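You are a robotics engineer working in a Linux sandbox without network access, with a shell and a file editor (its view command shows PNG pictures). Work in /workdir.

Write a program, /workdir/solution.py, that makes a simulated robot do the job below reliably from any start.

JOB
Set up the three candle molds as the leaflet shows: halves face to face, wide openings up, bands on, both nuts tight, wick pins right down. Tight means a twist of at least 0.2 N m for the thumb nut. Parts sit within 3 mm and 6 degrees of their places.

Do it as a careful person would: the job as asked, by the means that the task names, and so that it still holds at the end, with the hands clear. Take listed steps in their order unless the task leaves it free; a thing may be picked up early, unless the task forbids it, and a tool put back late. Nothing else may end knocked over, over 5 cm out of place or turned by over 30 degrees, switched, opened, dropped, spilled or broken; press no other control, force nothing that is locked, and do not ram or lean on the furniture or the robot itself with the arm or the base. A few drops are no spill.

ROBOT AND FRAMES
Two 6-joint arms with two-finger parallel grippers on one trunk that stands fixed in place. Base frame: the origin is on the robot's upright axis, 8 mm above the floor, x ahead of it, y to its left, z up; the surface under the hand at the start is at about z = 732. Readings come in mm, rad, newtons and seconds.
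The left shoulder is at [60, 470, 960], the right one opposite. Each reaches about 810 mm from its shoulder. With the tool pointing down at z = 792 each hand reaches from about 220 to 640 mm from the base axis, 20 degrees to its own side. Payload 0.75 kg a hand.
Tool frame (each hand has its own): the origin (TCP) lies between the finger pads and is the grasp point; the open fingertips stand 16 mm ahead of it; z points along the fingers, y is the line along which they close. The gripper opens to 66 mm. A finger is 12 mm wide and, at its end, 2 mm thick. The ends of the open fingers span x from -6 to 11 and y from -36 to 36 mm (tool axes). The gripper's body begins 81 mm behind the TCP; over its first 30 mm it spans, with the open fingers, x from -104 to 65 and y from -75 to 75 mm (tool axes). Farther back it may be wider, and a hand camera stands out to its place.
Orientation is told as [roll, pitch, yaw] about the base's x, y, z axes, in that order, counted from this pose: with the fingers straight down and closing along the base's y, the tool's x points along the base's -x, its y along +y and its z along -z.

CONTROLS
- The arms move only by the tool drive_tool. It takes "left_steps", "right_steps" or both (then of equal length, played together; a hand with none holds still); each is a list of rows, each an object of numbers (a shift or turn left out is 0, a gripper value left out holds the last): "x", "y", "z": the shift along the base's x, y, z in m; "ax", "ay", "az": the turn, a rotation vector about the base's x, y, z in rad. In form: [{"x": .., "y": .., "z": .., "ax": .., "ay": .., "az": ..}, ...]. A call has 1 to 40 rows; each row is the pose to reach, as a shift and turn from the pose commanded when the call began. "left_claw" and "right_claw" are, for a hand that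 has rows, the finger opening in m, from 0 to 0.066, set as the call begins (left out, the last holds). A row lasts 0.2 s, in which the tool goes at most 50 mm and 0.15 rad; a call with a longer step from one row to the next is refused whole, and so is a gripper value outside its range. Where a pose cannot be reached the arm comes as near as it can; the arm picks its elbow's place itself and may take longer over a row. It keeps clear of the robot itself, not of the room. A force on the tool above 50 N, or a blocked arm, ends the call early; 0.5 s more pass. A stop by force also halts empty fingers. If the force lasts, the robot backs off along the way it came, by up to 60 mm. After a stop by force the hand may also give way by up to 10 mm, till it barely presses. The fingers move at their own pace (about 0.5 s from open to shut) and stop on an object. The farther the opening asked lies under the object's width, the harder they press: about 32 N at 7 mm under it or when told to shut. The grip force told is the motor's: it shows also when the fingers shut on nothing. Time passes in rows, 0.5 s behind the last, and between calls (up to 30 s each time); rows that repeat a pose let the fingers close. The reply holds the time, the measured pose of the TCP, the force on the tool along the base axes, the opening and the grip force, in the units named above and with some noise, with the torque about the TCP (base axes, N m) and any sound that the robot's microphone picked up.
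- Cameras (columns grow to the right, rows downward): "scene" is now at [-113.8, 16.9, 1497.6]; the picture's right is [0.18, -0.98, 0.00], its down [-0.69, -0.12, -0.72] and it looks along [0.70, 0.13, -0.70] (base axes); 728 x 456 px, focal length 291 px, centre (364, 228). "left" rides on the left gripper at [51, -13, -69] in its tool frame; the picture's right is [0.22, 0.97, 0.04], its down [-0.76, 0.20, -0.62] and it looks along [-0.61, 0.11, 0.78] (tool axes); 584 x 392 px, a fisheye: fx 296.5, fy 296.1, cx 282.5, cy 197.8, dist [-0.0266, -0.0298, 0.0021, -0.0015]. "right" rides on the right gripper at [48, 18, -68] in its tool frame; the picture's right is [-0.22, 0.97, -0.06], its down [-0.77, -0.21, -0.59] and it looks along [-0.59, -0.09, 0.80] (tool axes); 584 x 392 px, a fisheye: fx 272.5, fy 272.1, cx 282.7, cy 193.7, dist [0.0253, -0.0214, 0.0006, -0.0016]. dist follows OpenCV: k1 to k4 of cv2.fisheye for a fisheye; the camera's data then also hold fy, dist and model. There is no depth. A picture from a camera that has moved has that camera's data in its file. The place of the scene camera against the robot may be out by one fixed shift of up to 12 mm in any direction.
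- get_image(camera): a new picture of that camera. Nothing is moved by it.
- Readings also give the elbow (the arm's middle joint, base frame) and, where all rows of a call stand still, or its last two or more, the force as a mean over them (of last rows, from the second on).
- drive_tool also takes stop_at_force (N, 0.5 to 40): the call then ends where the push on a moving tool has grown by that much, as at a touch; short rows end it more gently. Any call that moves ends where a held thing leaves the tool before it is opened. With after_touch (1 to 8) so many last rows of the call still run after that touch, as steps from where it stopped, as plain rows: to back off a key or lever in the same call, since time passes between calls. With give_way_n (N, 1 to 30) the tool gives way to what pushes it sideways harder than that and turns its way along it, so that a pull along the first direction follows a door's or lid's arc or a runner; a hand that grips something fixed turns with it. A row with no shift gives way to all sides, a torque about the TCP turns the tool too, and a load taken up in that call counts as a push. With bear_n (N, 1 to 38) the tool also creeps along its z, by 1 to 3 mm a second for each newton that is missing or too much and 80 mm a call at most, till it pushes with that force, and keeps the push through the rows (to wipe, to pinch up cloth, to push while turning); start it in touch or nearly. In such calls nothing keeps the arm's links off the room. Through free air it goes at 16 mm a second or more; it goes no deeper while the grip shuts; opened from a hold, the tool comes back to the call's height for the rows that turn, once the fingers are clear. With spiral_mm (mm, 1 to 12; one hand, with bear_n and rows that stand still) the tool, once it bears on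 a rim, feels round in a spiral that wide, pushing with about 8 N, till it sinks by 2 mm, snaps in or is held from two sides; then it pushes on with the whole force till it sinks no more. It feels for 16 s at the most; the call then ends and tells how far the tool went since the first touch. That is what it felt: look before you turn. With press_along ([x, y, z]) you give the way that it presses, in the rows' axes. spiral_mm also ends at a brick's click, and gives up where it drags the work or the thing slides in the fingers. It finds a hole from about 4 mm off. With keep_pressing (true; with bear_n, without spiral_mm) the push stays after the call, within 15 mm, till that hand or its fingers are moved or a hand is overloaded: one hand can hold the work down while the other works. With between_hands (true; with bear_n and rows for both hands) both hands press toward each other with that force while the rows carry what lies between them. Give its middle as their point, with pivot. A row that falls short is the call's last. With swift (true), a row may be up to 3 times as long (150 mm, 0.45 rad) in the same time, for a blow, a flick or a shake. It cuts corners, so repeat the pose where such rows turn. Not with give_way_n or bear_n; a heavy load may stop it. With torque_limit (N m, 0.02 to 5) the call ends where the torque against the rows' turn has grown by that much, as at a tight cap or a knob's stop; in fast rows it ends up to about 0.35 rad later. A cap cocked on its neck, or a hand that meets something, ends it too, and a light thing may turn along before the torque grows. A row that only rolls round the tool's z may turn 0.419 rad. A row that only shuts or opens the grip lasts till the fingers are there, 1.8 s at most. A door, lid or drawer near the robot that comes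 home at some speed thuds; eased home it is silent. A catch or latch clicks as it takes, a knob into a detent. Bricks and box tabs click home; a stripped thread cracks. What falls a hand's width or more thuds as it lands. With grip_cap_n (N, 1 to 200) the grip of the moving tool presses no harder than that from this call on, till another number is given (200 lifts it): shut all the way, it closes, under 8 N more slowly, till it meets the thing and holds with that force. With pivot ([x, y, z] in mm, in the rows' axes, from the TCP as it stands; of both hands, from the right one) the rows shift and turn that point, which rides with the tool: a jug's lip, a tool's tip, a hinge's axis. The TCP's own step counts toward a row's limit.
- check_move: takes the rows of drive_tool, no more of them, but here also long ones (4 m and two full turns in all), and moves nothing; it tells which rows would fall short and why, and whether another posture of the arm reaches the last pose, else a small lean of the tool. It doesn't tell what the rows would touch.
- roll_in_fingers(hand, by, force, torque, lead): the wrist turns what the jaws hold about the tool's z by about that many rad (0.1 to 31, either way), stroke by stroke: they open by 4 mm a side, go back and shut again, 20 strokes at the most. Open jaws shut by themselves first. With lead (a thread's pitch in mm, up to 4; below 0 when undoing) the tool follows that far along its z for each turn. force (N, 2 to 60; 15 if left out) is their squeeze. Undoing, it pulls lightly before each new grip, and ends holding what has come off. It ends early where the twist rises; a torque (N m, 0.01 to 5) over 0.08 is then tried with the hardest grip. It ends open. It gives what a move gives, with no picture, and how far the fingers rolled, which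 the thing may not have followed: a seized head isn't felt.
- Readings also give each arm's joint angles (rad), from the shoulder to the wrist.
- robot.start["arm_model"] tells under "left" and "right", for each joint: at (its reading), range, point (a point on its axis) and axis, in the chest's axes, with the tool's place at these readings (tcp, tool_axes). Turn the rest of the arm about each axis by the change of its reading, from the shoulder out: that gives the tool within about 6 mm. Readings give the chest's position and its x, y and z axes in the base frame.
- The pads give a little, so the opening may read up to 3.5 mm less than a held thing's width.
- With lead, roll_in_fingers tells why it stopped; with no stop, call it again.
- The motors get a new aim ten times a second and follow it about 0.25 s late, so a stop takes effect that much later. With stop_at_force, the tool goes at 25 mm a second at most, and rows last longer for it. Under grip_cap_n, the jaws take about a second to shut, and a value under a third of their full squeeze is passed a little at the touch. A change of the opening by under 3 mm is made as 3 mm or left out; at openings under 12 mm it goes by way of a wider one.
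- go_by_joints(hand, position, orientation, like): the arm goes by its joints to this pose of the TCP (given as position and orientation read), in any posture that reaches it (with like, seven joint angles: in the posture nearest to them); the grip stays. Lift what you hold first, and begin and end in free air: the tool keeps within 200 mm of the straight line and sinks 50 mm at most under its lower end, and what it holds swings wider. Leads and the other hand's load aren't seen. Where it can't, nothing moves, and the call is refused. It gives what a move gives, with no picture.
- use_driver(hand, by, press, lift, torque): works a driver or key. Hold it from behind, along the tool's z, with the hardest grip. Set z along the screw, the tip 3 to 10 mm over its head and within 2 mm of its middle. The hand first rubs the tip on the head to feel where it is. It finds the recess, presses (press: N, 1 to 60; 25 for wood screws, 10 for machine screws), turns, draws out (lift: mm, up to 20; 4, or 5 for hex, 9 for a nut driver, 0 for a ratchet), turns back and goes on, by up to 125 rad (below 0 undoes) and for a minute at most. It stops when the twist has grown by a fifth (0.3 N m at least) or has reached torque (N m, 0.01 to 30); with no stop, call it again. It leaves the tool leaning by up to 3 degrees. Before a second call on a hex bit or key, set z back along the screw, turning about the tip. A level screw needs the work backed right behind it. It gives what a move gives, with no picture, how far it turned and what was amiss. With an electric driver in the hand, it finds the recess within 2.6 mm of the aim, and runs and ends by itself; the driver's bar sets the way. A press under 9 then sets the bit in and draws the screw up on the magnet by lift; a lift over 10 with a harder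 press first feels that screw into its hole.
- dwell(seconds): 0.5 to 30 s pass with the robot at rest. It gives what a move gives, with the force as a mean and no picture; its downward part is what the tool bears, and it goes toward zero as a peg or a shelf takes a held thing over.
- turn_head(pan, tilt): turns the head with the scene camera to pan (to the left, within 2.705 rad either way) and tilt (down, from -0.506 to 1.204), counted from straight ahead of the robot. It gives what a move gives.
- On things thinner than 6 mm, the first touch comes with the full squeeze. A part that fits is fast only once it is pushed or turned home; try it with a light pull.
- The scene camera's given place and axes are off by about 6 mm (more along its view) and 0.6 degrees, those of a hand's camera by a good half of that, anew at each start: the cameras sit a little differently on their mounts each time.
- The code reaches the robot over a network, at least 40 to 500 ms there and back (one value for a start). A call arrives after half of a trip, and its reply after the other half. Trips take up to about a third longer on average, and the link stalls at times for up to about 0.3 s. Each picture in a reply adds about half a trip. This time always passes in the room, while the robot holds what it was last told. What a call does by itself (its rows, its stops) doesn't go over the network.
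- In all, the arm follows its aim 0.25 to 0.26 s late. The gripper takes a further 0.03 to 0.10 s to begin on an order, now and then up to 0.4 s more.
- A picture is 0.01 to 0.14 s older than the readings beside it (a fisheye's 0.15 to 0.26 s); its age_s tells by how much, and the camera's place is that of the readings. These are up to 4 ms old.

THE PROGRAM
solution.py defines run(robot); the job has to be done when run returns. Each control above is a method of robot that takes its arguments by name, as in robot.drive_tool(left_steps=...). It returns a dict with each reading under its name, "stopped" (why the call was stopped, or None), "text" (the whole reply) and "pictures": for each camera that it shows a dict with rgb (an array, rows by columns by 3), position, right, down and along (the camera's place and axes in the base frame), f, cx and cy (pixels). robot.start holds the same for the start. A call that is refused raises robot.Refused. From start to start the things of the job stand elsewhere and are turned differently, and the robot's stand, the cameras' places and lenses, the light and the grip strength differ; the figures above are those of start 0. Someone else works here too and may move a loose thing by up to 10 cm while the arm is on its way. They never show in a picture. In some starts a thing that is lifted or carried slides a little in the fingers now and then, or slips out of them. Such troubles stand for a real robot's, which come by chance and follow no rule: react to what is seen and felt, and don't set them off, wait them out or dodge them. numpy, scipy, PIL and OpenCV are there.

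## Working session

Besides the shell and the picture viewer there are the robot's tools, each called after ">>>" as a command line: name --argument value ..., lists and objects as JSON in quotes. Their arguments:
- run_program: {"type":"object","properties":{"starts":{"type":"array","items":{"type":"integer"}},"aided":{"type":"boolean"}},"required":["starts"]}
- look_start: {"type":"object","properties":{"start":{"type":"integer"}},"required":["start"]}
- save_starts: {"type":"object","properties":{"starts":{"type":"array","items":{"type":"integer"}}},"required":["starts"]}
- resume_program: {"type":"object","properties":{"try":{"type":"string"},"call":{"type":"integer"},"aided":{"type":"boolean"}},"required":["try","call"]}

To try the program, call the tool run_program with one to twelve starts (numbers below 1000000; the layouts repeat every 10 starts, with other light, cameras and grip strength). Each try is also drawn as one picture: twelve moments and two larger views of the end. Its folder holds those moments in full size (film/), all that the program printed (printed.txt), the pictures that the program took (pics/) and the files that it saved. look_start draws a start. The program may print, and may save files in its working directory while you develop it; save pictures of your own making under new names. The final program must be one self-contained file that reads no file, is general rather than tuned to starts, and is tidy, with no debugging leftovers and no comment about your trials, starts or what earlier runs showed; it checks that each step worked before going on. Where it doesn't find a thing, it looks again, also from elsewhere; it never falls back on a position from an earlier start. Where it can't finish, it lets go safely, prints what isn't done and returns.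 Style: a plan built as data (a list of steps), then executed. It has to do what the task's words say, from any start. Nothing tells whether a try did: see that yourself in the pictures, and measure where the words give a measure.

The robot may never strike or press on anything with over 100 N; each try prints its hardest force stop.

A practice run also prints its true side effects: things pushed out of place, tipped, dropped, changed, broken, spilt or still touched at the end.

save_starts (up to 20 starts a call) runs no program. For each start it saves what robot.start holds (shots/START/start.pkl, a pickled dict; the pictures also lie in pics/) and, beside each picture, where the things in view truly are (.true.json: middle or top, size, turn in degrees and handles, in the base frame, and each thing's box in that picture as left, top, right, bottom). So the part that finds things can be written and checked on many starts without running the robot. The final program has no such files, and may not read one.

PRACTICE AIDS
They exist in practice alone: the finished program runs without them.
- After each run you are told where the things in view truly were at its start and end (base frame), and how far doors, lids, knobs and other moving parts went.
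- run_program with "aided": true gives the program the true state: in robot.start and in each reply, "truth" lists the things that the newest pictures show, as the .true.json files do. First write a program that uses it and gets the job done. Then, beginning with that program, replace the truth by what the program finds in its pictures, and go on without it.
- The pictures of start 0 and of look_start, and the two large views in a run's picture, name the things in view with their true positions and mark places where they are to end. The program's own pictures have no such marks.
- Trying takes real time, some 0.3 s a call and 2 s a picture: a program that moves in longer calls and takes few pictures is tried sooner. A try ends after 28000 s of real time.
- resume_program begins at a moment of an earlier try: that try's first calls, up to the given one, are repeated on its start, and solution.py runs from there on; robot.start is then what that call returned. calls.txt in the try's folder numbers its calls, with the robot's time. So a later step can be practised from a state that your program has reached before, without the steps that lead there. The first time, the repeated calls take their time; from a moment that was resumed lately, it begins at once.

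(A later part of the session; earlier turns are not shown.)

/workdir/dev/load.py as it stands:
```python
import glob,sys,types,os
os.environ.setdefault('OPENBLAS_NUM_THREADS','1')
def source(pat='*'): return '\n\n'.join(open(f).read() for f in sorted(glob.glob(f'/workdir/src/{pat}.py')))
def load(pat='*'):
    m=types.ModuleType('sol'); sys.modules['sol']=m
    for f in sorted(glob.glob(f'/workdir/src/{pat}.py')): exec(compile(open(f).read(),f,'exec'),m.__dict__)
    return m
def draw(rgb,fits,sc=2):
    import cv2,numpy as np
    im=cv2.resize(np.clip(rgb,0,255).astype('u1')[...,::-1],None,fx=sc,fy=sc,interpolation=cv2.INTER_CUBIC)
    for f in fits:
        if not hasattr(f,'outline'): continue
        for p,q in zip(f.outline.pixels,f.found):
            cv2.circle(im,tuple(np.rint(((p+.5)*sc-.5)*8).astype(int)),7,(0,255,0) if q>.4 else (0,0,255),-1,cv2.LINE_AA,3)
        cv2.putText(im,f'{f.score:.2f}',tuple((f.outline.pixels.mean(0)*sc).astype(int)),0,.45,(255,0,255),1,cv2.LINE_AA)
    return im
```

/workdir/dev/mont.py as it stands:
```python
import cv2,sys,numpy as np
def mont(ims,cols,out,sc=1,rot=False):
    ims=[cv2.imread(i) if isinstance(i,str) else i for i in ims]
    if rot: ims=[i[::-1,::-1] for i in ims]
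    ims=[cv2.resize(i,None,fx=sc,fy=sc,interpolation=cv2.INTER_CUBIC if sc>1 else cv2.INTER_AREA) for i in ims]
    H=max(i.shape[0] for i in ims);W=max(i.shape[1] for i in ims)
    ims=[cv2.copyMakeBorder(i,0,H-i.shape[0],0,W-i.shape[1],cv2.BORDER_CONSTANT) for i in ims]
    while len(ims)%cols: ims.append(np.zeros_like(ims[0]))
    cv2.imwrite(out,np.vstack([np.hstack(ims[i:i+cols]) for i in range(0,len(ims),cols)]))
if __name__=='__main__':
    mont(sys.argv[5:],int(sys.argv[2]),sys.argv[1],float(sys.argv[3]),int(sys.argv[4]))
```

```bash
cd /workdir && ls runs/034_start64 | grep -v "\.ck$"; cat runs/034_start64/printed.txt | cut -c1-300; cat dev/t_att.py; cat dev/rp.py; cat dev/harness.py
```

```text
calls.txt
film
film.png
log.pkl
o0004.jpg
o0007.jpg
o0009.jpg
o0012.jpg
o0014.jpg
o0016.jpg
o0018.jpg
o0020.jpg
o0022.jpg
o0024.jpg
o0026.jpg
o0029.jpg
o0031.jpg
o0033.jpg
o0035.jpg
o0041.jpg
o0043.jpg
o0049.jpg
o0051.jpg
o0053.jpg
o0055.jpg
o0060.jpg
o0065.jpg
o0068.jpg
o0071.jpg
o0073.jpg
o0075.jpg
o0077.jpg
o0080.jpg
o0082.jpg
o0087.jpg
o0089.jpg
o0095.jpg
o0098.jpg
o0099.jpg
o0113.jpg
o0116.jpg
o0118.jpg
o0121.jpg
o0122.jpg
o0139.jpg
o0142.jpg
o0144.jpg
o0146.jpg
o0151.jpg
o0154.jpg
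o0158.jpg
o0168.jpg
o0170.jpg
o0172.jpg
o0178.jpg
o0180.jpg
o0182.jpg
o0195.jpg
o0197.jpg
o0199.jpg
o0204.jpg
o0206.jpg
o0219.jpg
o0230.jpg
o0238.jpg
o0249.jpg
o0251.jpg
o0253.jpg
o0258.jpg
o0261.jpg
o0263.jpg
o0266.jpg
o0279.jpg
o0281.jpg
o0285.jpg
o0297.jpg
o0299.jpg
o0301.jpg
o0303.jpg
o0308.jpg
o0310.jpg
o0316.jpg
o0318.jpg
o0323.jpg
o0325.jpg
o0327.jpg
o0336.jpg
o0338.jpg
o0340.jpg
o0342.jpg
o0347.jpg
o0349.jpg
o0354.jpg
o0357.jpg
o0359.jpg
o0361.jpg
o0363.jpg
o0366.jpg
o0368.jpg
o0373.jpg
o0375.jpg
o0381.jpg
o0383.jpg
o0388.jpg
o0389.jpg
o0391.jpg
o0393.jpg
o0404.jpg
o0406.jpg
o0408.jpg
o0413.jpg
o0416.jpg
o0429.jpg
o0440.jpg
o0442.jpg
o0444.jpg
o0449.jpg
o0450.jpg
o0452.jpg
o0460.jpg
o0462.jpg
o0464.jpg
o0466.jpg
o0473.jpg
o0474.jpg
o0476.jpg
o0478.jpg
o0489.jpg
o0492.jpg
o0494.jpg
o0496.jpg
o0501.jpg
o0503.jpg
o0505.jpg
o0509.jpg
o0522.jpg
o0524.jpg
o0526.jpg
o0530.jpg
o0533.jpg
o0535.jpg
o0537.jpg
o0539.jpg
o0541.jpg
o0543.jpg
o0545.jpg
o0549.jpg
o0551.jpg
o0553.jpg
o0555.jpg
o0557.jpg
o0559.jpg
o0563.jpg
o0566.jpg
o0568.jpg
o0570.jpg
o0574.jpg
o0578.jpg
o0581.jpg
o0583.jpg
o0585.jpg
o0589.jpg
o0593.jpg
o0596.jpg
o0598.jpg
o0600.jpg
o0602.jpg
o0606.jpg
o0610.jpg
o0613.jpg
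o0615.jpg
o0617.jpg
o0620.jpg
o0624.jpg
o0627.jpg
o0629.jpg
o0631.jpg
o0635.jpg
o0639.jpg
o0642.jpg
o0644.jpg
o0646.jpg
o0650.jpg
o0654.jpg
o0657.jpg
o0659.jpg
o0661.jpg
o0665.jpg
o0669.jpg
o0672.jpg
o0674.jpg
o0676.jpg
o0679.jpg
o0683.jpg
o0686.jpg
o0688.jpg
o0690.jpg
o0693.jpg
o0697.jpg
o0700.jpg
o0702.jpg
o0704.jpg
o0707.jpg
pics
printed.txt
solution.py
trace.txt
Not done: set the pin bridge on the plate; set the left nut on its stud; run the left nut down; set the right 
import sys,re,glob
for d in sorted(sum((glob.glob(f'runs/{a}*') for a in sys.argv[1:]),[])):
    A={}; step=None; sb=0
    for l in open(d+'/trace.txt'):
        m=re.search(r'===== (\d+) ',l)
        if m: step=int(m[1])
        if ' settled ' in l: A[step]=A.get(step,0)+1
        sb+='SETBACK' in l
    print(d[5:],' '.join(('| ' if s in(5,8,11,13,21) else '')+str(a) for s,a in sorted(A.items())),' sb',sb,l.split()[:2])
"""helpers: load a checkpoint, pictures of a run by call number"""
import sys,pickle,zlib,glob; sys.path.insert(0,'/workdir/dev')
from load import *; m=load(); from sol import *
from mont import mont
np.set_printoptions(precision=2,suppress=True,linewidth=220,legacy='1.25')
m.note=print; m.snapshot=m.overlay=m.checkpoint=lambda *a:0
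def ck(run,n,p='c'): return pickle.loads(zlib.decompress(open(f'/workdir/runs/{run}/{p}{n:04d}.ck','rb').read()))
def logof(run): return pickle.load(open(f'/workdir/runs/{run}/log.pkl','rb'))
def pic(run,n):
    G=[x for x in logof(run) if x[0]=='get_image']; F=[f for f in sorted(glob.glob(f'/workdir/runs/{run}/pics/*.png'),key=lambda f:int(f.split('/')[-1].split('_')[0]))][-len(G):]
    for x,f in zip(G,F):
        if x[3]==n: p=dict(x[2]['pictures'][x[1]['camera']]); assert x[1]['camera'] in f; p['rgb']=cv2.imread(f)[...,::-1]; return p
def upto(j,run,a,b):
    for name,k,r,n in logof(run):
        if a<n<=b and 'left_position' in r:
            for arm in j.arms: arm.read(r)
def plane(p,T,s,o,u,v,ur,vr,k=8,grid=5,gain=1):
    """rectified picture of plane o+a*u+b*v (nominal mm) of a part at T in the camera frame"""
    view=View(p); a=np.arange(ur[0],ur[1],1/k); b=np.arange(vr[1],vr[0],-1/k)
    P=np.array(o)+a[None,:,None]*np.array(u)+b[:,None,None]*np.array(v)
    im=np.clip(gain*cv2.remap(np.float32(p['rgb']),np.float32(view.project(apply(T,P*s))),None,cv2.INTER_CUBIC),0,255).astype('u1')[...,::-1].copy()
    for x in range(-(-ur[0]//grid)*grid,ur[1],grid):
        for y in range(-(-vr[0]//grid)*grid,vr[1],grid): cv2.circle(im,(int((x-ur[0])*k),int((vr[1]-y)*k)),1,(0,0,255),-1)
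        if x%(2*grid)==0: cv2.putText(im,str(x),(int((x-ur[0])*k)-8,12),0,.35,(0,255,255))
    for y in range(-(-vr[0]//grid)*grid,vr[1],grid):
        if y%(2*grid)==0: cv2.putText(im,str(y),(0,int((vr[1]-y)*k)+4),0,.35,(0,255,255))
    return im
# ---- development harness ----
import pickle as _pk, sys as _sys, types as _ty, time as _tm, traceback as _tb, os as _os, base64 as _b64, zlib as _zl
np.set_printoptions(precision=1, suppress=True, linewidth=250, legacy='1.25')
class _Dev: n=0; clock=0; out=None; log=[]; root='.'; pics=True
_print=print
def print(s): s.startswith('Setback') or _print(s[:110])
def note(*a):
    s=' '.join(f'{x:.2f}' if isinstance(x,(float,np.floating)) else ('['+' '.join(f'{v:.1f}' for v in x.ravel())+']') if isinstance(x,np.ndarray) else str(x) for x in a)
    _print(f'{_Dev.n} {_Dev.clock:.0f}s {s}',file=_Dev.out,flush=True)
def overlay(view,fits,tag,solids=()):
    if not _Dev.pics: return
    sc=2; im=cv2.resize(np.clip(view.rgb,0,255).astype('u1')[...,::-1],None,fx=sc,fy=sc,interpolation=cv2.INTER_CUBIC)
    for s in solids:
        if s.centre[2]>20: cv2.polylines(im,[cv2.convexHull(((view.project(s.corners)+.5)*sc).astype(np.int32))],True,(0,255,255),1)
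    for f in fits:
        if not hasattr(f,'outline'): continue
        for p,q in zip(f.outline.pixels,f.found):
            cv2.circle(im,tuple(np.rint(((p+.5)*sc-.5)*8).astype(int).tolist()),7,(0,255,0) if q>.4 else (0,0,255),-1,cv2.LINE_AA,3)
        cv2.putText(im,f'{f.score:.2f}',tuple((f.outline.pixels.max(0)*sc).astype(int).tolist()),0,.5,(255,0,255),1,cv2.LINE_AA)
    cv2.putText(im,f'{_Dev.n} {tag}',(5,20),0,.7,(255,255,255),2)
    cv2.imwrite(f'{_Dev.root}/o{_Dev.n:04d}.jpg',im,[cv2.IMWRITE_JPEG_QUALITY,85])
class _Rec:
    def __init__(s,r): s.r=r; s.start=r.start; s.Refused=r.Refused; s.keep('start',{},r.start)
    def keep(s,name,k,o):
        _Dev.log.append((name,k,{**o,'pictures':{c:{a:b for a,b in p.items() if a!='rgb'} for c,p in o['pictures'].items()}},_Dev.n))
    def __getattr__(s,name):
        def f(**k):
            o=getattr(s.r,name)(**k); _Dev.n+=1; _Dev.clock=o.get('clock',_Dev.clock); s.keep(name,k,o)
            odd=[l for l in o['text'].split('\n') if l and not l.startswith(('clock','left_','right_','left joints','right joints','chest','head pan','stops so far'))]
            if odd and name!='get_image': note('TEXT',' | '.join(odd)[:400])
            return o
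        return f
def _register():
    m=_ty.ModuleType('sol'); m.__dict__.update({k:v for k,v in globals().items() if k!='__name__'})
    for v in list(globals().values()):
        if isinstance(v,type) and v.__module__==Scene.__module__ and v is not Scene: v.__module__='sol'
    Scene.__module__='sol'; _sys.modules['sol']=m
def snapshot(job,focus):
    job.focus=focus; checkpoint(job,None,'l')
def checkpoint(job,tag,p='c'):
    r=job.robot; job.robot=None; sh=job.kit.shapes; job.kit.shapes={}
    try: open(f'{_Dev.root}/{p}{_Dev.n:04d}.ck','wb').write(_zl.compress(_pk.dumps(job)))
    finally: job.robot=r; job.kit.shapes=sh
    if tag: note('=====',tag,'cpu',round(_tm.process_time()))
class _Stop(BaseException): pass
def begin(job,step,done):
    job.at=PLAN.index(step); checkpoint(job,f'{job.at} {step.title}')
    if job.at==1: note('scale',job.kit.scale*100,'table',job.kit.table,*[f'{p.name}{p.trust}{p.middle()[:2].round().astype(int)}' for p in job.parts])
    if job.at>=_UNTIL: _main(job.robot,job); raise _Stop
def restore(job,done):
    if _STATE:
        r=job.robot; _,_Dev.n,st=min(_STATE,key=lambda s:abs(s[0]-r.start['clock'])); job=_pk.loads(_zl.decompress(_b64.b64decode(st))); job.robot=r; done=set(PLAN[:job.at])
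    return job,(set(PLAN)-{PLAN[i] for i in _STEPS} if _STEPS else done)
_run=run
def run(robot):
    _register(); _Dev.out=open('trace.txt','w')
    if _STATE: Job.__init__=lambda s,r: setattr(s,'robot',r)
    try: _run(_Rec(robot)); note('===== returned cpu',round(_tm.process_time()))
    except _Stop: pass
    except Exception: note(_tb.format_exc(limit=-4)); print('CRASH')
    finally: _pk.dump(_Dev.log,open('log.pkl','wb'))
```

```bash
cd /workdir && grep -n "SETBACK\|=====\|pick \|put down\|rests at" runs/034_start64/trace.txt | cut -c1-200 | sed -n '1,14p;48,200p'; awk '$1>=533 && $1<=581' runs/034_start64/trace.txt | cut -c1-220
```

```text
1:0 0s ===== 0 find the parts cpu 1
29:26 83s ===== 1 bring the base within reach cpu 40
34:33 110s pick half [593.5 265.0 779.1] left rating 0.88 lean 0.00 width 41.79 camera above
38:41 125s put down half [399.5 673.4 735.6]
40:45 135s   rests at 1.17 up 1.00
44:53 162s pick bridge [296.3 58.5 748.8] left rating 0.96 lean 0.00 width 15.92 camera above
48:60 174s put down bridge [272.0 584.0 735.1]
50:61 176s SETBACK the bridge has slipped out
55:71 217s ===== 1 bring the base within reach cpu 73
62:80 267s pick bridge [290.9 58.4 748.4] left rating 0.95 lean 10.00 width 15.91 camera below
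66:87 279s put down bridge [272.0 560.0 734.8]
68:91 290s   rests at 0.62 up 1.00
93:142 449s ===== 2 stand the left rear half in the base cpu 90
96:144 459s pick half [399.8 672.8 780.4] left rating 0.93 lean 40.00 width 41.75 camera below
317:464 1190s pick band [555.4 -21.8 750.9] right rating 0.27 lean 33.00 width 45.51 camera below
320:472 1214s ===== holding cpu 194
336:492 1257s ===== 11 lay the pouring plate over the studs cpu 200
339:494 1261s pick plate [417.0 178.4 761.3] left rating 0.87 lean 0.00 width 51.66 camera below
342:500 1277s ===== holding cpu 203
359:522 1339s ===== 12 set the pin bridge on the plate cpu 206
362:524 1348s pick bridge [272.3 559.7 749.3] left rating 0.94 lean 10.00 width 15.90 camera below
364:526 1356s SETBACK the bridge isn't where it was
367:533 1386s ===== 12 set the pin bridge on the plate cpu 211
393:559 1590s SETBACK the bridge can't be reached
396:566 1620s ===== 12 set the pin bridge on the plate cpu 361
402:574 1648s SETBACK the bridge can't be reached
405:581 1677s ===== 12 set the pin bridge on the plate cpu 365
411:589 1705s SETBACK the bridge can't be reached
414:596 1734s ===== 12 set the pin bridge on the plate cpu 370
422:606 1767s SETBACK the bridge can't be reached
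425:613 1795s ===== 12 set the pin bridge on the plate cpu 376
431:620 1821s SETBACK the bridge can't be reached
434:627 1850s ===== 12 set the pin bridge on the plate cpu 380
440:635 1879s SETBACK the bridge can't be reached
443:642 1908s ===== 12 set the pin bridge on the plate cpu 385
449:650 1937s SETBACK the bridge can't be reached
452:657 1966s ===== 12 set the pin bridge on the plate cpu 389
458:665 1995s SETBACK the bridge can't be reached
461:672 2024s ===== 12 set the pin bridge on the plate cpu 395
467:679 2051s SETBACK the bridge can't be reached
470:686 2080s ===== 12 set the pin bridge on the plate cpu 400
476:693 2106s SETBACK the bridge can't be reached
479:700 2135s ===== 12 set the pin bridge on the plate cpu 405
485:707 2162s SETBACK the bridge can't be reached
486:707 2162s ===== returned cpu 409
533 1386s   look right *base:0.93/1 band:0.45/2
533 1386s ===== 12 set the pin bridge on the plate cpu 211
535 1391s   look left *bridge:0.02/1
535 1391s   turns bridge 0.02 by 0 lead 0.05 up 1.00
535 1391s   lost bridge [272.3 559.7 749.3]
537 1397s   look left base:0.92/1 half:0.54/0 half:0.33/0 half:0.52/0 band:0.34/0
537 1397s   found bridge [684.6 92.4 761.4] 0.92 up [0.1 0.4 0.9]
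539 1427s   look left *bridge:0.42/11
539 1427s   turns bridge 0.44 by 0 lead 0.04 up 0.42
539 1427s   lost bridge [684.7 92.4 761.4]
541 1432s   look left
541 1432s   found bridge [657.9 193.8 768.6] 0.70 up [-0.1 -0.0 1.0]
543 1463s   look left *bridge:0.55/8
543 1463s   turns bridge 0.53 by 0 lead 0.01 up 0.99
543 1463s   lost bridge [657.9 193.8 768.6]
545 1467s   look left
549 1514s   found bridge [814.3 655.2 767.2] 0.82 up [-0.1 0.3 1.0]
551 1550s   look left *bridge:0.50/18
551 1550s   turns bridge 0.49 by 0 lead 0.03 up -0.26
551 1550s   lost bridge [814.3 655.2 767.2]
553 1554s   look left
553 1554s   found bridge [843.7 698.6 751.7] 0.77 up [-0.0 0.9 0.5]
555 1576s   look left *bridge:0.78/5
555 1576s   turns bridge 0.80 by 0 lead 0.02 up 0.52
557 1580s   look left *bridge:0.53/15
557 1580s   turns bridge 0.83 by -180 lead 0.15 up -0.69
559 1590s   direct 0 stopover 0 take 0
559 1590s SETBACK the bridge can't be reached
563 1602s   look left *base:0.88/0
566 1620s   look right *base:0.95/0 band:0.52/2
566 1620s ===== 12 set the pin bridge on the plate cpu 361
568 1627s   look left *bridge:0.81/13
568 1627s   turns bridge 0.82 by 0 lead 0.03 up -0.49
570 1631s   look left *bridge:0.79/28
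570 1631s   turns bridge 0.89 by 0 lead 0.10 up -0.69
574 1648s   direct 0 stopover 0 take 0
574 1648s SETBACK the bridge can't be reached
578 1660s   look left *base:0.92/1
581 1677s   look right *base:0.96/0 band:0.54/1 nut:0.12/13
581 1677s ===== 12 set the pin bridge on the plate cpu 365
```

```bash
cd /workdir && grep -H "SETBACK" runs/034_start6[0-35-9]/trace.txt | cut -c1-200; cd runs/034_start64 && python3 ../../dev/mont.py /workdir/v/a.png 3 0.5 0 o0535.jpg o0541.jpg o0545.jpg o0549.jpg o0559.jpg o0563.jpg
```

```text
runs/034_start61/trace.txt:475 1137s SETBACK the nut isn't where it was
runs/034_start62/trace.txt:389 1041s SETBACK the band doesn't sit right
runs/034_start62/trace.txt:876 2116s SETBACK the pin isn't where it was
runs/034_start63/trace.txt:37 120s SETBACK the bridge isn't where it was
runs/034_start65/trace.txt:564 1352s SETBACK the nut isn't where it was
runs/034_start66/trace.txt:560 1319s SETBACK the nut isn't where it was
runs/034_start66/trace.txt:990 2102s SETBACK the pin can't be put there as it is held
runs/034_start66/trace.txt:999 2124s SETBACK a move ended early: stopped in row 17 (right hand): the arm was blocked (hand on the other arm); the commanded pose is now the measured one
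runs/034_start68/trace.txt:269 740s SETBACK the half has slipped out
runs/034_start68/trace.txt:509 1287s SETBACK the bridge has slipped out
runs/034_start69/trace.txt:54 151s SETBACK the nut isn't where it was
runs/034_start69/trace.txt:402 1034s SETBACK the band has slipped out
runs/034_start69/trace.txt:545 1396s SETBACK the nut has slipped out
runs/034_start69/trace.txt:717 1792s SETBACK something is in the fingers' way
runs/034_start69/trace.txt:768 1954s SETBACK the nut can't be put there as it is held
runs/034_start69/trace.txt:802 2074s SETBACK the nut can't be put there as it is held
runs/034_start69/trace.txt:1090 2603s SETBACK the pin isn't where it was
```

View /workdir/v/a.png

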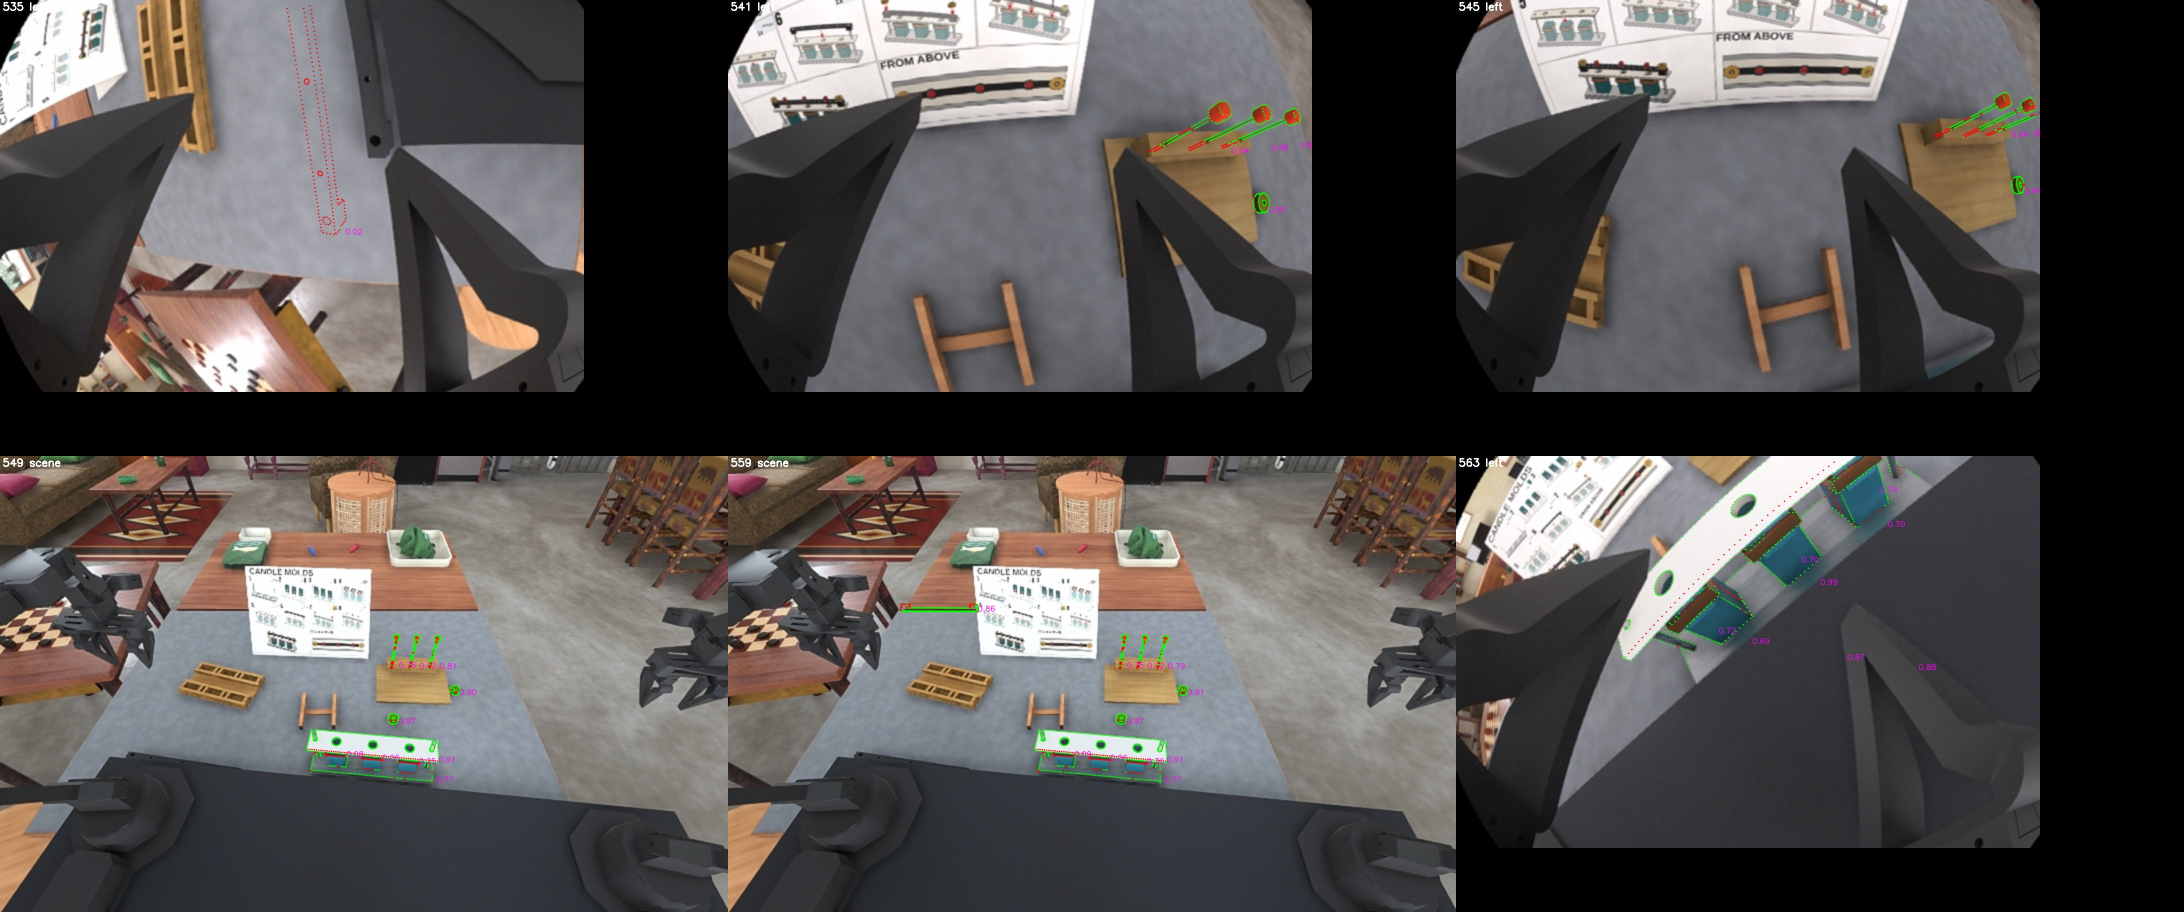

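```bash
cd /workdir && cat src/h_rig.py src/f_scene.py
```

```text
# --------------------------------------------------------------------------
# Driving the robot and looking at things
# --------------------------------------------------------------------------

PARKED = {"left": pose((290, 500, 1040), TOOL_DOWN), "right": pose((290, -500, 1040), TOOL_DOWN)}
# The stretches of the table that each hand looks over, their y counted from the base's first place.
LOOKOUTS = {"left": [(480, 60), (680, 120), (660, 380), (420, 380), (320, 150)],
            "right": [(480, -80), (620, -280), (520, -420), (340, -300)]}
SNAG = 7


class Trouble(Exception):
    """Something didn't work; the step may be tried again."""


class Rig(Scene):
    def __init__(self, robot):
        super().__init__(robot.start)
        self.robot, self.head, self.base, self.tones = robot, None, None, None
        self.walls, self.snags, self.pin_block = [], [], np.zeros((0, 4))
        self.fits = {}

    def other(self, arm):
        return self.arms[arm is self.arms[0]]

    def call(self, control, **arguments):
        reply = getattr(self.robot, control)(**arguments)
        for arm in self.arms:
            arm.read(reply)
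        return reply

    def play(self, commands, openings=None, **options):
        """Send each arm its commands, a row each, and set the openings given."""
        count = max(map(len, commands.values()))
        table = {arm: [arm.command] + list(qs) + [qs[-1]] * (count - len(qs)) for arm, qs in commands.items()}
        rows = {arm: [] for arm in table}
        for i in range(count):
            pieces = max(arm.stride(qs[i], qs[i + 1], 49, 0.147) for arm, qs in table.items())
            for arm, qs in table.items():
                rows[arm] += list(np.linspace(qs[i], qs[i + 1], pieces + 1)[1:])
        for arm, opening in (openings or {}).items():
            options[arm.side + "_claw"] = float(np.clip(opening, 0, WIDE_OPEN)) / 1000
        for first in range(0, max(map(len, rows.values())), 40):
            steps = {arm.side + "_steps": arm.rows(qs[first:first + 40]) for arm, qs in rows.items()}
            reply = self.call("drive_tool", **steps, **options)
            short = bool(reply["stopped"]) or "out of reach" in reply["text"]
            astray = [arm for arm in rows if short and (reply["stopped"] or np.abs(arm.strain()).max() > 0.025)]
            for arm in astray:
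                arm.command = arm.command - arm.strain()
            if astray:
                self.check_fingers(*astray)
                raise Trouble("a move ended early: " + (reply["stopped"] or "out of reach"))

    def check_fingers(self, *arms):
        for arm in arms:
            part = self.held(arm)
            if part and arm.opening < min(part.width / 2 - 1, 6):
                self.drop(part)
                raise Trouble(f"the {part.name} has slipped out")

    def move(self, paths, openings=None, gain=0.6):
        """Follow paths of true joint angles and come to rest; with a gain, they end in free air."""
        self.play({arm: arm.commands(path + path[-1:]) for arm, path in paths.items()}, openings)
        for arm in paths:
            arm.note_lag(gain)

    def glide(self, arm, T, mm=12, gain=0.6, opening=None):
        """Go straight to a tool pose, that many mm a row."""
        self.move({arm: arm.line(arm.pose(), T, mm)}, None if opening is None else {arm: opening}, gain)

    def settle(self, arm, T, points=(TIP,), within=0.8):
        """Go to a tool pose in free air and correct till these points of the tool frame are there."""
        for attempt in range(4):
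            self.glide(arm, T, 6, 0.4 if attempt else 0.6)
            miss = norm((apply(arm.pose(), points) - apply(T, points)) * (1, 1, 0.5), axis=1).max()
            if miss > 3: note('  settle miss', miss, 'attempt', attempt, arm.trim * 1000)  # DEV
            if miss < within:
                break
            if miss > SNAG and attempt:
                self.snags.append(T)
                raise Trouble("something is in the hand's way")

    def set_fingers(self, openings, rows=4, **options):
        self.play({arm: [arm.command] * rows for arm in openings}, openings, **options)

    def travel(self, arm, T, opening=None):
        """Go to a tool pose over whatever is in the way; the other arm makes room if it has to."""
        load = self.held(arm)
        body = Body(hand_solids(max(arm.opening, opening or 0))
                    + ([solid.placed(load.value) for solid in load.shape.solids] if load else []))
        other, parking = self.other(arm), T is PARKED[arm.side]
        if not parking and not self.held(other):
            cloud = other.cloud()
            if min(arm_gap(arm, q, body, cloud) for q in Room(self, [load]).route(arm, T, body)[1]) < 35:
                self.park(other)
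        room = Room(self, [load], other)
        merit, path = room.route(arm, T, body)
        if merit < 0.7: note('  route merit', merit, arm.side, arm.pose()[:3, 3], T[:3, 3], other.pose()[:3, 3], *room.why)  # DEV
        if merit < 0 and not parking:
            raise Trouble("there is no clear way for the hand")
        self.move({arm: path}, None if opening is None else {arm: opening})
        if load:
            load.slip(3, 4)

    def park(self, *arms):
        for arm in sorted(arms, key=lambda arm: -arm.pose()[2, 3]):
            if norm(arm.pose()[:3, 3] - PARKED[arm.side][:3, 3]) > 30:
                self.travel(arm, PARKED[arm.side])

    def picture(self, camera):
        return View(self.robot.get_image(camera=camera)["pictures"][camera])

    def look(self, arm, focus=None):
        """Take a picture with a hand camera and learn from it; gives the view and the fits."""
        view = self.picture(arm.side)
        snapshot(self, focus)  # DEV
        fits = self.fits = self.follow(view, arm.camera, focus)
        overlay(view, fits.values(), arm.side)  # DEV
        note('  look', arm.side, *[f"{'*' * (p is focus)}{p.name}:{f.score:.2f}/{f.surprise:.0f}" for p, f in fits.items() if p is focus or p is self.base or not f.good()])  # DEV
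        return view, fits

    def face(self, arms, points, distance, slope, blind=0 * X, ignoring=()):
        """Bring the first of these arms that can to where its camera shows the points; gives that arm."""
        for arm in arms:
            other = self.other(arm)
            solids = [solid for part in self.parts if part not in ignoring for solid in part.solids()]
            if self.held(other):
                self.park(arm)
            elif norm(other.pose()[:2, 3] - points.mean(0)[:2]) < 330:
                self.park(other)
            T = Room(self, (), other).vantage(arm, points, solids + other.solids() + [SLAB], distance, slope, blind)
            if T is not None:
                self.travel(arm, T, WIDE_OPEN)
                return arm
        return None

    def free_arms(self, point):
        """The empty-handed arms, the one nearer to the point first."""
        return sorted((arm for arm in self.arms if not self.held(arm)), key=lambda arm: norm(arm.shoulder - point))

    def overview(self):
        """A picture of the whole table with the arms out of the way."""
        self.park(*self.arms)
        view = self.picture("scene")
        self.head = self.head or Frame(self.belief, None, view.given, spread(9, 0.6))
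        fits = self.follow(view, self.head)
        overlay(view, fits.values(), 'scene')  # DEV
        return view

    def table_tones(self):
        """How each cell of the table differs in tone from the bare mat; with a part in hand, as last seen."""
        if not any(map(self.held, self.arms)):
            view = self.overview()
            tones = view.sample(view.tones, view.project(apply(inverse(self.head.pose()), GRID + self.kit.table * Z)))
            mat = (np.abs(GRID[..., 1] - self.middle) < TABLE_SIDE - 100) & (GRID[..., 0] > 224)
            self.tones = np.where(mat[..., None], tones - np.median(tones[mat & (GRID[..., 0] < 600)], axis=0), -1)
        return self.tones

    def scan(self, arms, spot, names, fallen=False):
        """Look over a stretch of the table with a hand camera for parts of these kinds."""
        arm = self.face(arms, np.r_[spot[:2], self.kit.table + 30][None], 330, 60, ignoring=self.parts)
        if arm:
            view, _ = self.look(arm)
            for name in filter(self.missing, names if arm.calibrated() else ()):
                self.discover(view, arm.camera, name, fallen=fallen)

    def sweep(self, names, fallen=False, enough=lambda: False):
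        for stretches in itertools.zip_longest(*LOOKOUTS.values()):
            for arm, stretch in zip(self.arms, stretches):
                if stretch and not self.held(arm) and not enough():
                    self.scan([arm], stretch + chance.normal((0, self.middle), 60 * fallen), names, fallen)

    def inspect(self, part):
        """Look at a loose part from close by, at a doubtful one from more sides; tells whether it is there."""
        long = KINDS[part.name].count == 1
        sure, blind = part.trust > 1 and part.upright, part.pose()[:3, 0] * long
        for views, slope in enumerate((45 if part.name == "pin" else 60, 42, 30), 1):
            arm = self.face(self.free_arms(part.middle()), apply(part.pose(), part.shape.points[::12]),
                            270 if long else 180, slope, blind, [part])
            if arm is None:
                break
            part.shake(*NUDGE)
            view, _ = self.look(arm, part)
            fit = self.try_turns(part, view, arm.camera)
            if fit.good() and (views == 3 or (sure or views == 2) and part.lead == CLEAR_LEAD):
                part.trust = 3
                return True
            if not (fit.good() or sure and fit.score > 0.4):
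                break
            if not long:
                blind = unit((part.middle() - arm.camera.pose()[:3, 3]) * (1, 1, 0))
        note('  lost', part.name, part.middle())  # DEV
        self.mirages.append(part.middle())
        self.drop(part)
        return False

    def find_lost(self):
        """Look for the parts that have gone from sight around where they last were."""
        lost, self.lost = self.lost, []
        for name, spot in reversed(lost):
            if sum(part.name == name for part in self.parts) < KINDS[name].count:
                self.scan(self.free_arms(spot), spot, [name], True)

    def search_for(self, name):
        """Make sure that a loose part of this kind is known."""
        self.find_lost()
        if not self.loose(name):
            self.discover(self.overview(), self.head, name, fallen=True)
        self.sweep([name], True, lambda: self.loose(name))
        if not self.loose(name):
            raise Trouble(f"no {name} is to be seen")
# --------------------------------------------------------------------------
# Keeping track of the parts
# --------------------------------------------------------------------------

CELL, TABLE_SIDE = 8, 650
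GRID = np.stack(np.meshgrid(np.arange(200, 830, CELL), np.arange(-720, 860, CELL), 0.0, indexing="ij"), -1)[:, :, 0]
WORK_AREA = GRID.reshape(-1, 3)
NUDGE = (1, 1, 0.3), (0.3, 0.3, 3)
REDNESS = {BLACK: (-1, 0.07), WHITE: (-1, 0.07), BROWN: (0.15, 1)}


class Scene:
    """The arms, the cameras and the parts as the pictures so far tell them."""

    def __init__(self, start):
        self.belief = Belief()
        self.kit = Kit(self.belief)
        self.arms = [Arm(self.belief, start, side) for side in HANDS]
        self.parts, self.lost, self.mirages, self.middle = [], [], [], 60

    def loose(self, name=None):
        return [part for part in self.parts if name in (None, part.name) and part.parent is None]

    def held(self, arm):
        return next((part for part in self.parts if part.parent is arm), None)

    def seated(self, name=None):
        return [part for part in self.parts if part.seat and name in (None, part.name)]

    def missing(self, name):
        """Whether parts of this kind are still to be found for certain."""
        sure = [part for part in self.parts if part.name == name and (part.trust > 1 or part.parent)]
        return len(sure) < KINDS[name].count

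    def drop(self, part):
        for child in self.parts:
            if child.parent is part:
                child.attach(None)
        self.lost.append((part.name, part.middle()))
        self.parts.remove(part)
        part.forget()

    def screens(self, camera, but=None):
        to_camera = inverse(camera.pose())
        screens = [solid.placed(to_camera) for arm in self.arms
                   for solid in arm.solids()[:len(FINGERS) if camera is arm.camera else None]]
        screens.append(SLAB.placed(to_camera))
        for part in self.parts:
            if part is not but and part.trust > 0:
                T = to_camera @ part.pose()
                screens += [solid.placed(T) for solid in part.shape.solids]
        return screens

    def expect(self, part, camera):
        """A part's pose in the camera frame, its Jacobian, and the covariance to search within."""
        T, J = part.seen_from(camera)
        J = J + np.outer(np.r_[inverse(T)[:3, 3], 0, 0, 0] / self.kit.scale, self.kit.own()[0])
        return T, J, 1.5 * J @ self.belief.cov @ J.T + 9 * self.fit_error(part, T)

    @staticmethod
    def fit_error(part, T):
        """The error that a fitted pose has however clear its edges are."""
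        ray = inverse(T)[:3, 3] - part.shape.middle
        error = spread(0.0008 * norm(ray), 0.12 * norm(ray) / norm(part.shape.high - part.shape.low))
        error[:3, :3] += 0.004 ** 2 * np.outer(ray, ray)
        A = adjoint(pose(part.shape.middle))
        return A @ error @ A.T

    def learn(self, part, camera, fit):
        scale = self.kit.scale
        soften = np.linalg.inv(3 * np.eye(6) + fit.information @ self.fit_error(part, fit.T))

        def compare():
            T, J, _ = self.expect(part, camera)
            return log(inverse(T) @ pose(fit.T[:3, 3] * self.kit.scale / scale, fit.T[:3, :3])), J

        self.belief.absorb(compare, soften @ fit.information, soften @ fit.gradient)
        if part.parent is None and part.fallen:
            self.keep_on_table(part)

    def keep_on_table(self, part):
        """A part that seems to reach into the table rests on it."""
        corner = min(part.shape.corners, key=lambda corner: corner @ part.pose()[2, :3])

        def compare():
            T = part.pose()
            J = np.r_[T[2, :3], np.cross(corner, T[2, :3])] @ part.jacobian() - self.kit.own()[1]
            return np.array([self.kit.table - apply(T, corner)[2]]), J[None]

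        if compare()[0] > 1:
            self.belief.absorb(compare, np.eye(1))

    def fit_in_turn(self, view, camera, parts, focus):
        """Fit the parts one by one, learning from each; gives the fits of those that are in plain sight."""
        fits = {}
        for part in parts:
            T, _, cov = self.expect(part, camera)
            fit = match(view, part.shape, T, cov, self.screens(camera, part), 60 * (part is focus))
            if fit.extent > 25 and fit.share > 0.12:
                fits[part] = fit
                if fit.good():
                    self.learn(part, camera, fit)
        return fits

    def fit_landmarks(self, view, camera, parts, focus):
        """The long parts can be taken for one another, so unless all of them fit, each gets its turn to be first.

        An arm's first picture counts only if two of them bear it out.
        """
        known = sum(KINDS[part.name].count == 1 for part in self.parts)
        needed = 0.65 * min(known, 2) if camera.parent and not camera.parent.calibrated() else 0
        before, outcomes = self.belief.state(), []
        for first in range(max(len(parts), 1)):
            self.belief.restore(before)
            fits = self.fit_in_turn(view, camera, parts[first:] + parts[:first], focus)
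            merits = [fit.merit() for fit in fits.values() if fit.good()]
            outcomes.append((sum(merits), self.belief.state(), fits))
            if len(merits) in (0, len(fits)):
                break
        _, state, fits = max(outcomes + [(needed, before, None)], key=lambda outcome: outcome[0])
        self.belief.restore(state)
        return fits

    def follow(self, view, camera, focus=None):
        """Correct the known parts by a picture; gives the fits of those that it should show."""
        shown = [part for part in sorted(self.parts, key=lambda part: -part.trust)
                 if view.shows(apply(part.seen_from(camera)[0], part.shape.points)).any()]
        landmarks = [part for part in shown if KINDS[part.name].count == 1]
        for part in shown:
            if part.parent is None:
                part.shake(*((0.1, 0.05) if part is focus or part in landmarks else NUDGE))
        fits = self.fit_landmarks(view, camera, landmarks, focus)
        if fits is None:
            return {}
        fits.update(self.fit_in_turn(view, camera, [part for part in shown if part not in landmarks], focus))
        for part, fit in fits.items():
            if fit.good():
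                part.trust = min(3, part.trust + (fit.share > 0.5 and fit.score > NEW_SCORE and bool(camera.parent)))
            elif fit.share > 0.6 and fit.extent > 60 and part.parent is None and part.name != "base":
                part.trust = max(-1, part.trust - 1)
        for part in self.loose():
            surplus = (len(self.seated(part.name)) == KINDS[part.name].count
                       or part.trust < 2 and not self.missing(part.name))
            if part is not focus and (part.trust < 0 or surplus):
                self.drop(part)
        return fits

    def overlaps(self, shape, T, but=None):
        """Whether a shape at T would reach deep into a part that is known for certain."""
        inside = np.hstack([np.linspace(solid.centre, solid.corners, 5) for solid in shape.solids])
        points = apply(T, inside.reshape(-1, 3))
        return any(solid.distance(points).min() < -5 for part in self.parts
                   if part is not but and part.trust > 1 and part.name != "base" for solid in part.solids())

    def try_turns(self, part, view, camera):
        """Fit a part turned in other ways too, and keep the best; how far it was ahead in earlier pictures counts."""
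        def alike(T0, T1):
            return norm(log(inverse(T0) @ T1)[3:]) < 0.7

        screens, fallen, options = self.screens(camera, part), not part.upright, []
        for R in KINDS[part.name].twins:
            T = part.pose() @ turned(np.eye(4), rotvec(R), part.shape.middle)
            cov, restarts = resting_cov(self.kit, part.name, T, 4, 10, fallen), 30 * (np.abs(R).max(0).min() > 0.99)
            fit = match(view, part.shape, inverse(camera.pose()) @ T, cov, screens, restarts)
            T = camera.pose() @ fit.T
            options.append((fit.merit() + 0.1 * fit.share + part.lead * alike(T, part.pose())
                            + (0.005 if part.fallen else 0.03) * T[2, 2] - self.overlaps(part.shape, T, part), fit, R))
        merit, fit, R = max(options, key=lambda option: option[0])
        lead = merit - max((other[0] for other in options if not alike(other[1].T, fit.T)), default=0)
        note('  turns', part.name, fit.score, 'by', int(norm(rotvec(R)) / DEG) * int(R[2, 2] + 1e-3 * np.sign(R[2, 2])), 'lead', lead, 'up', (camera.pose() @ fit.T)[2, 2])  # DEV
        if fit.good():
            part.lead = min(lead, CLEAR_LEAD)
            part.relabel(R)
            part.loosen(resting_cov(self.kit, part.name, part.pose(), 4, 10, fallen))
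            self.learn(part, camera, fit)
        return fit

    def plausible(self, view, camera, name, fit):
        """Whether a fit may be a part that isn't known yet: on the table, by itself, and of the right colour."""
        shape = self.kit.shape(name)
        ray = unit(apply(fit.T, shape.mark))
        x, y, _ = place = apply(camera.pose() @ fit.T, shape.middle)
        others = [apply(part.seen_from(camera)[0], shape.mark) for part in self.parts if part.name == name]
        inside = apply(fit.T, np.hstack([np.linspace(solid.centre, solid.corners, 6)[:-1] for solid in shape.solids]))
        least, most = REDNESS.get(shape.look, (-1, 1))
        redness = np.median(view.sample(view.tones, view.project(inside))[..., 0]) - np.median(view.tones[..., 0])
        return (WORK_AREA[0, 0] - 20 < x < WORK_AREA[-1, 0] + 20 and abs(y - self.middle) < TABLE_SIDE
                and all(norm(np.cross(other, ray)) > 20 for other in others)
                and sum(norm(place - mirage) < 25 for mirage in self.mirages) < 2
                and least < redness < most and not self.overlaps(shape, camera.pose() @ fit.T))

    def discover(self, view, camera, name, spots=WORK_AREA, fallen=False):
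        """Add the parts of that name that the picture shows and that aren't known yet."""
        kind, found = KINDS[name], {}
        shape = self.kit.shape(name)
        rests = [shape.resting(rot(yaw * DEG * Z) @ R, (self.kit.table + kind.raised / 2) * Z)
                 for R in kind.rests[:None if fallen else 1]
                 for yaw in (kind.yaws[:1] if name in ("pin", "nut") and abs(R[2, 2]) > 0.9 else kind.yaws)]
        screens = self.screens(camera)
        fits, tried = [], np.zeros((0, 3))
        for T in search(view, camera.pose(), shape, rests, spots, screens):
            middle = apply(T, shape.middle)
            if len(tried) < (600 if fallen else 60) and (norm(tried - middle, axis=1) < 25).sum() < 6 + 10 * fallen:
                tried = np.vstack([tried, middle])
                guess = inverse(camera.pose()) @ T
                cov = resting_cov(self.kit, name, T, 8, kind.yaws.step + 1, fallen)
                ray = inverse(guess)[:3, 3] - shape.middle
                depth = self.belief.cov[1, 1] + fallen * 20 ** 2
                cov[:3, :3] += np.outer(ray, ray) * (self.belief.cov[0, 0] + depth / (ray @ ray))
                near = in_the_way(screens, apply(guess, shape.points))
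                fits.append((Fit(view, shape, guess, cov, near, reach=5 + 3 * fallen), T))
        for fit, T in sorted(fits, key=lambda pair: -pair[0].merit() - 0.1 * pair[0].share - 0.02 * pair[1][2, 2]):
            if (fit.merit() > NEW_SCORE and fit.share > 0.6 and len(found) < kind.count
                    and self.plausible(view, camera, name, fit)):
                part = Part(self.kit, name, T, fallen)
                part.trust = 1
                self.parts.append(part)
                self.learn(part, camera, fit)
                found[part] = fit
                note('  found', name, part.middle(), fit.score, 'up', part.pose()[2, :3])  # DEV
        return found
```

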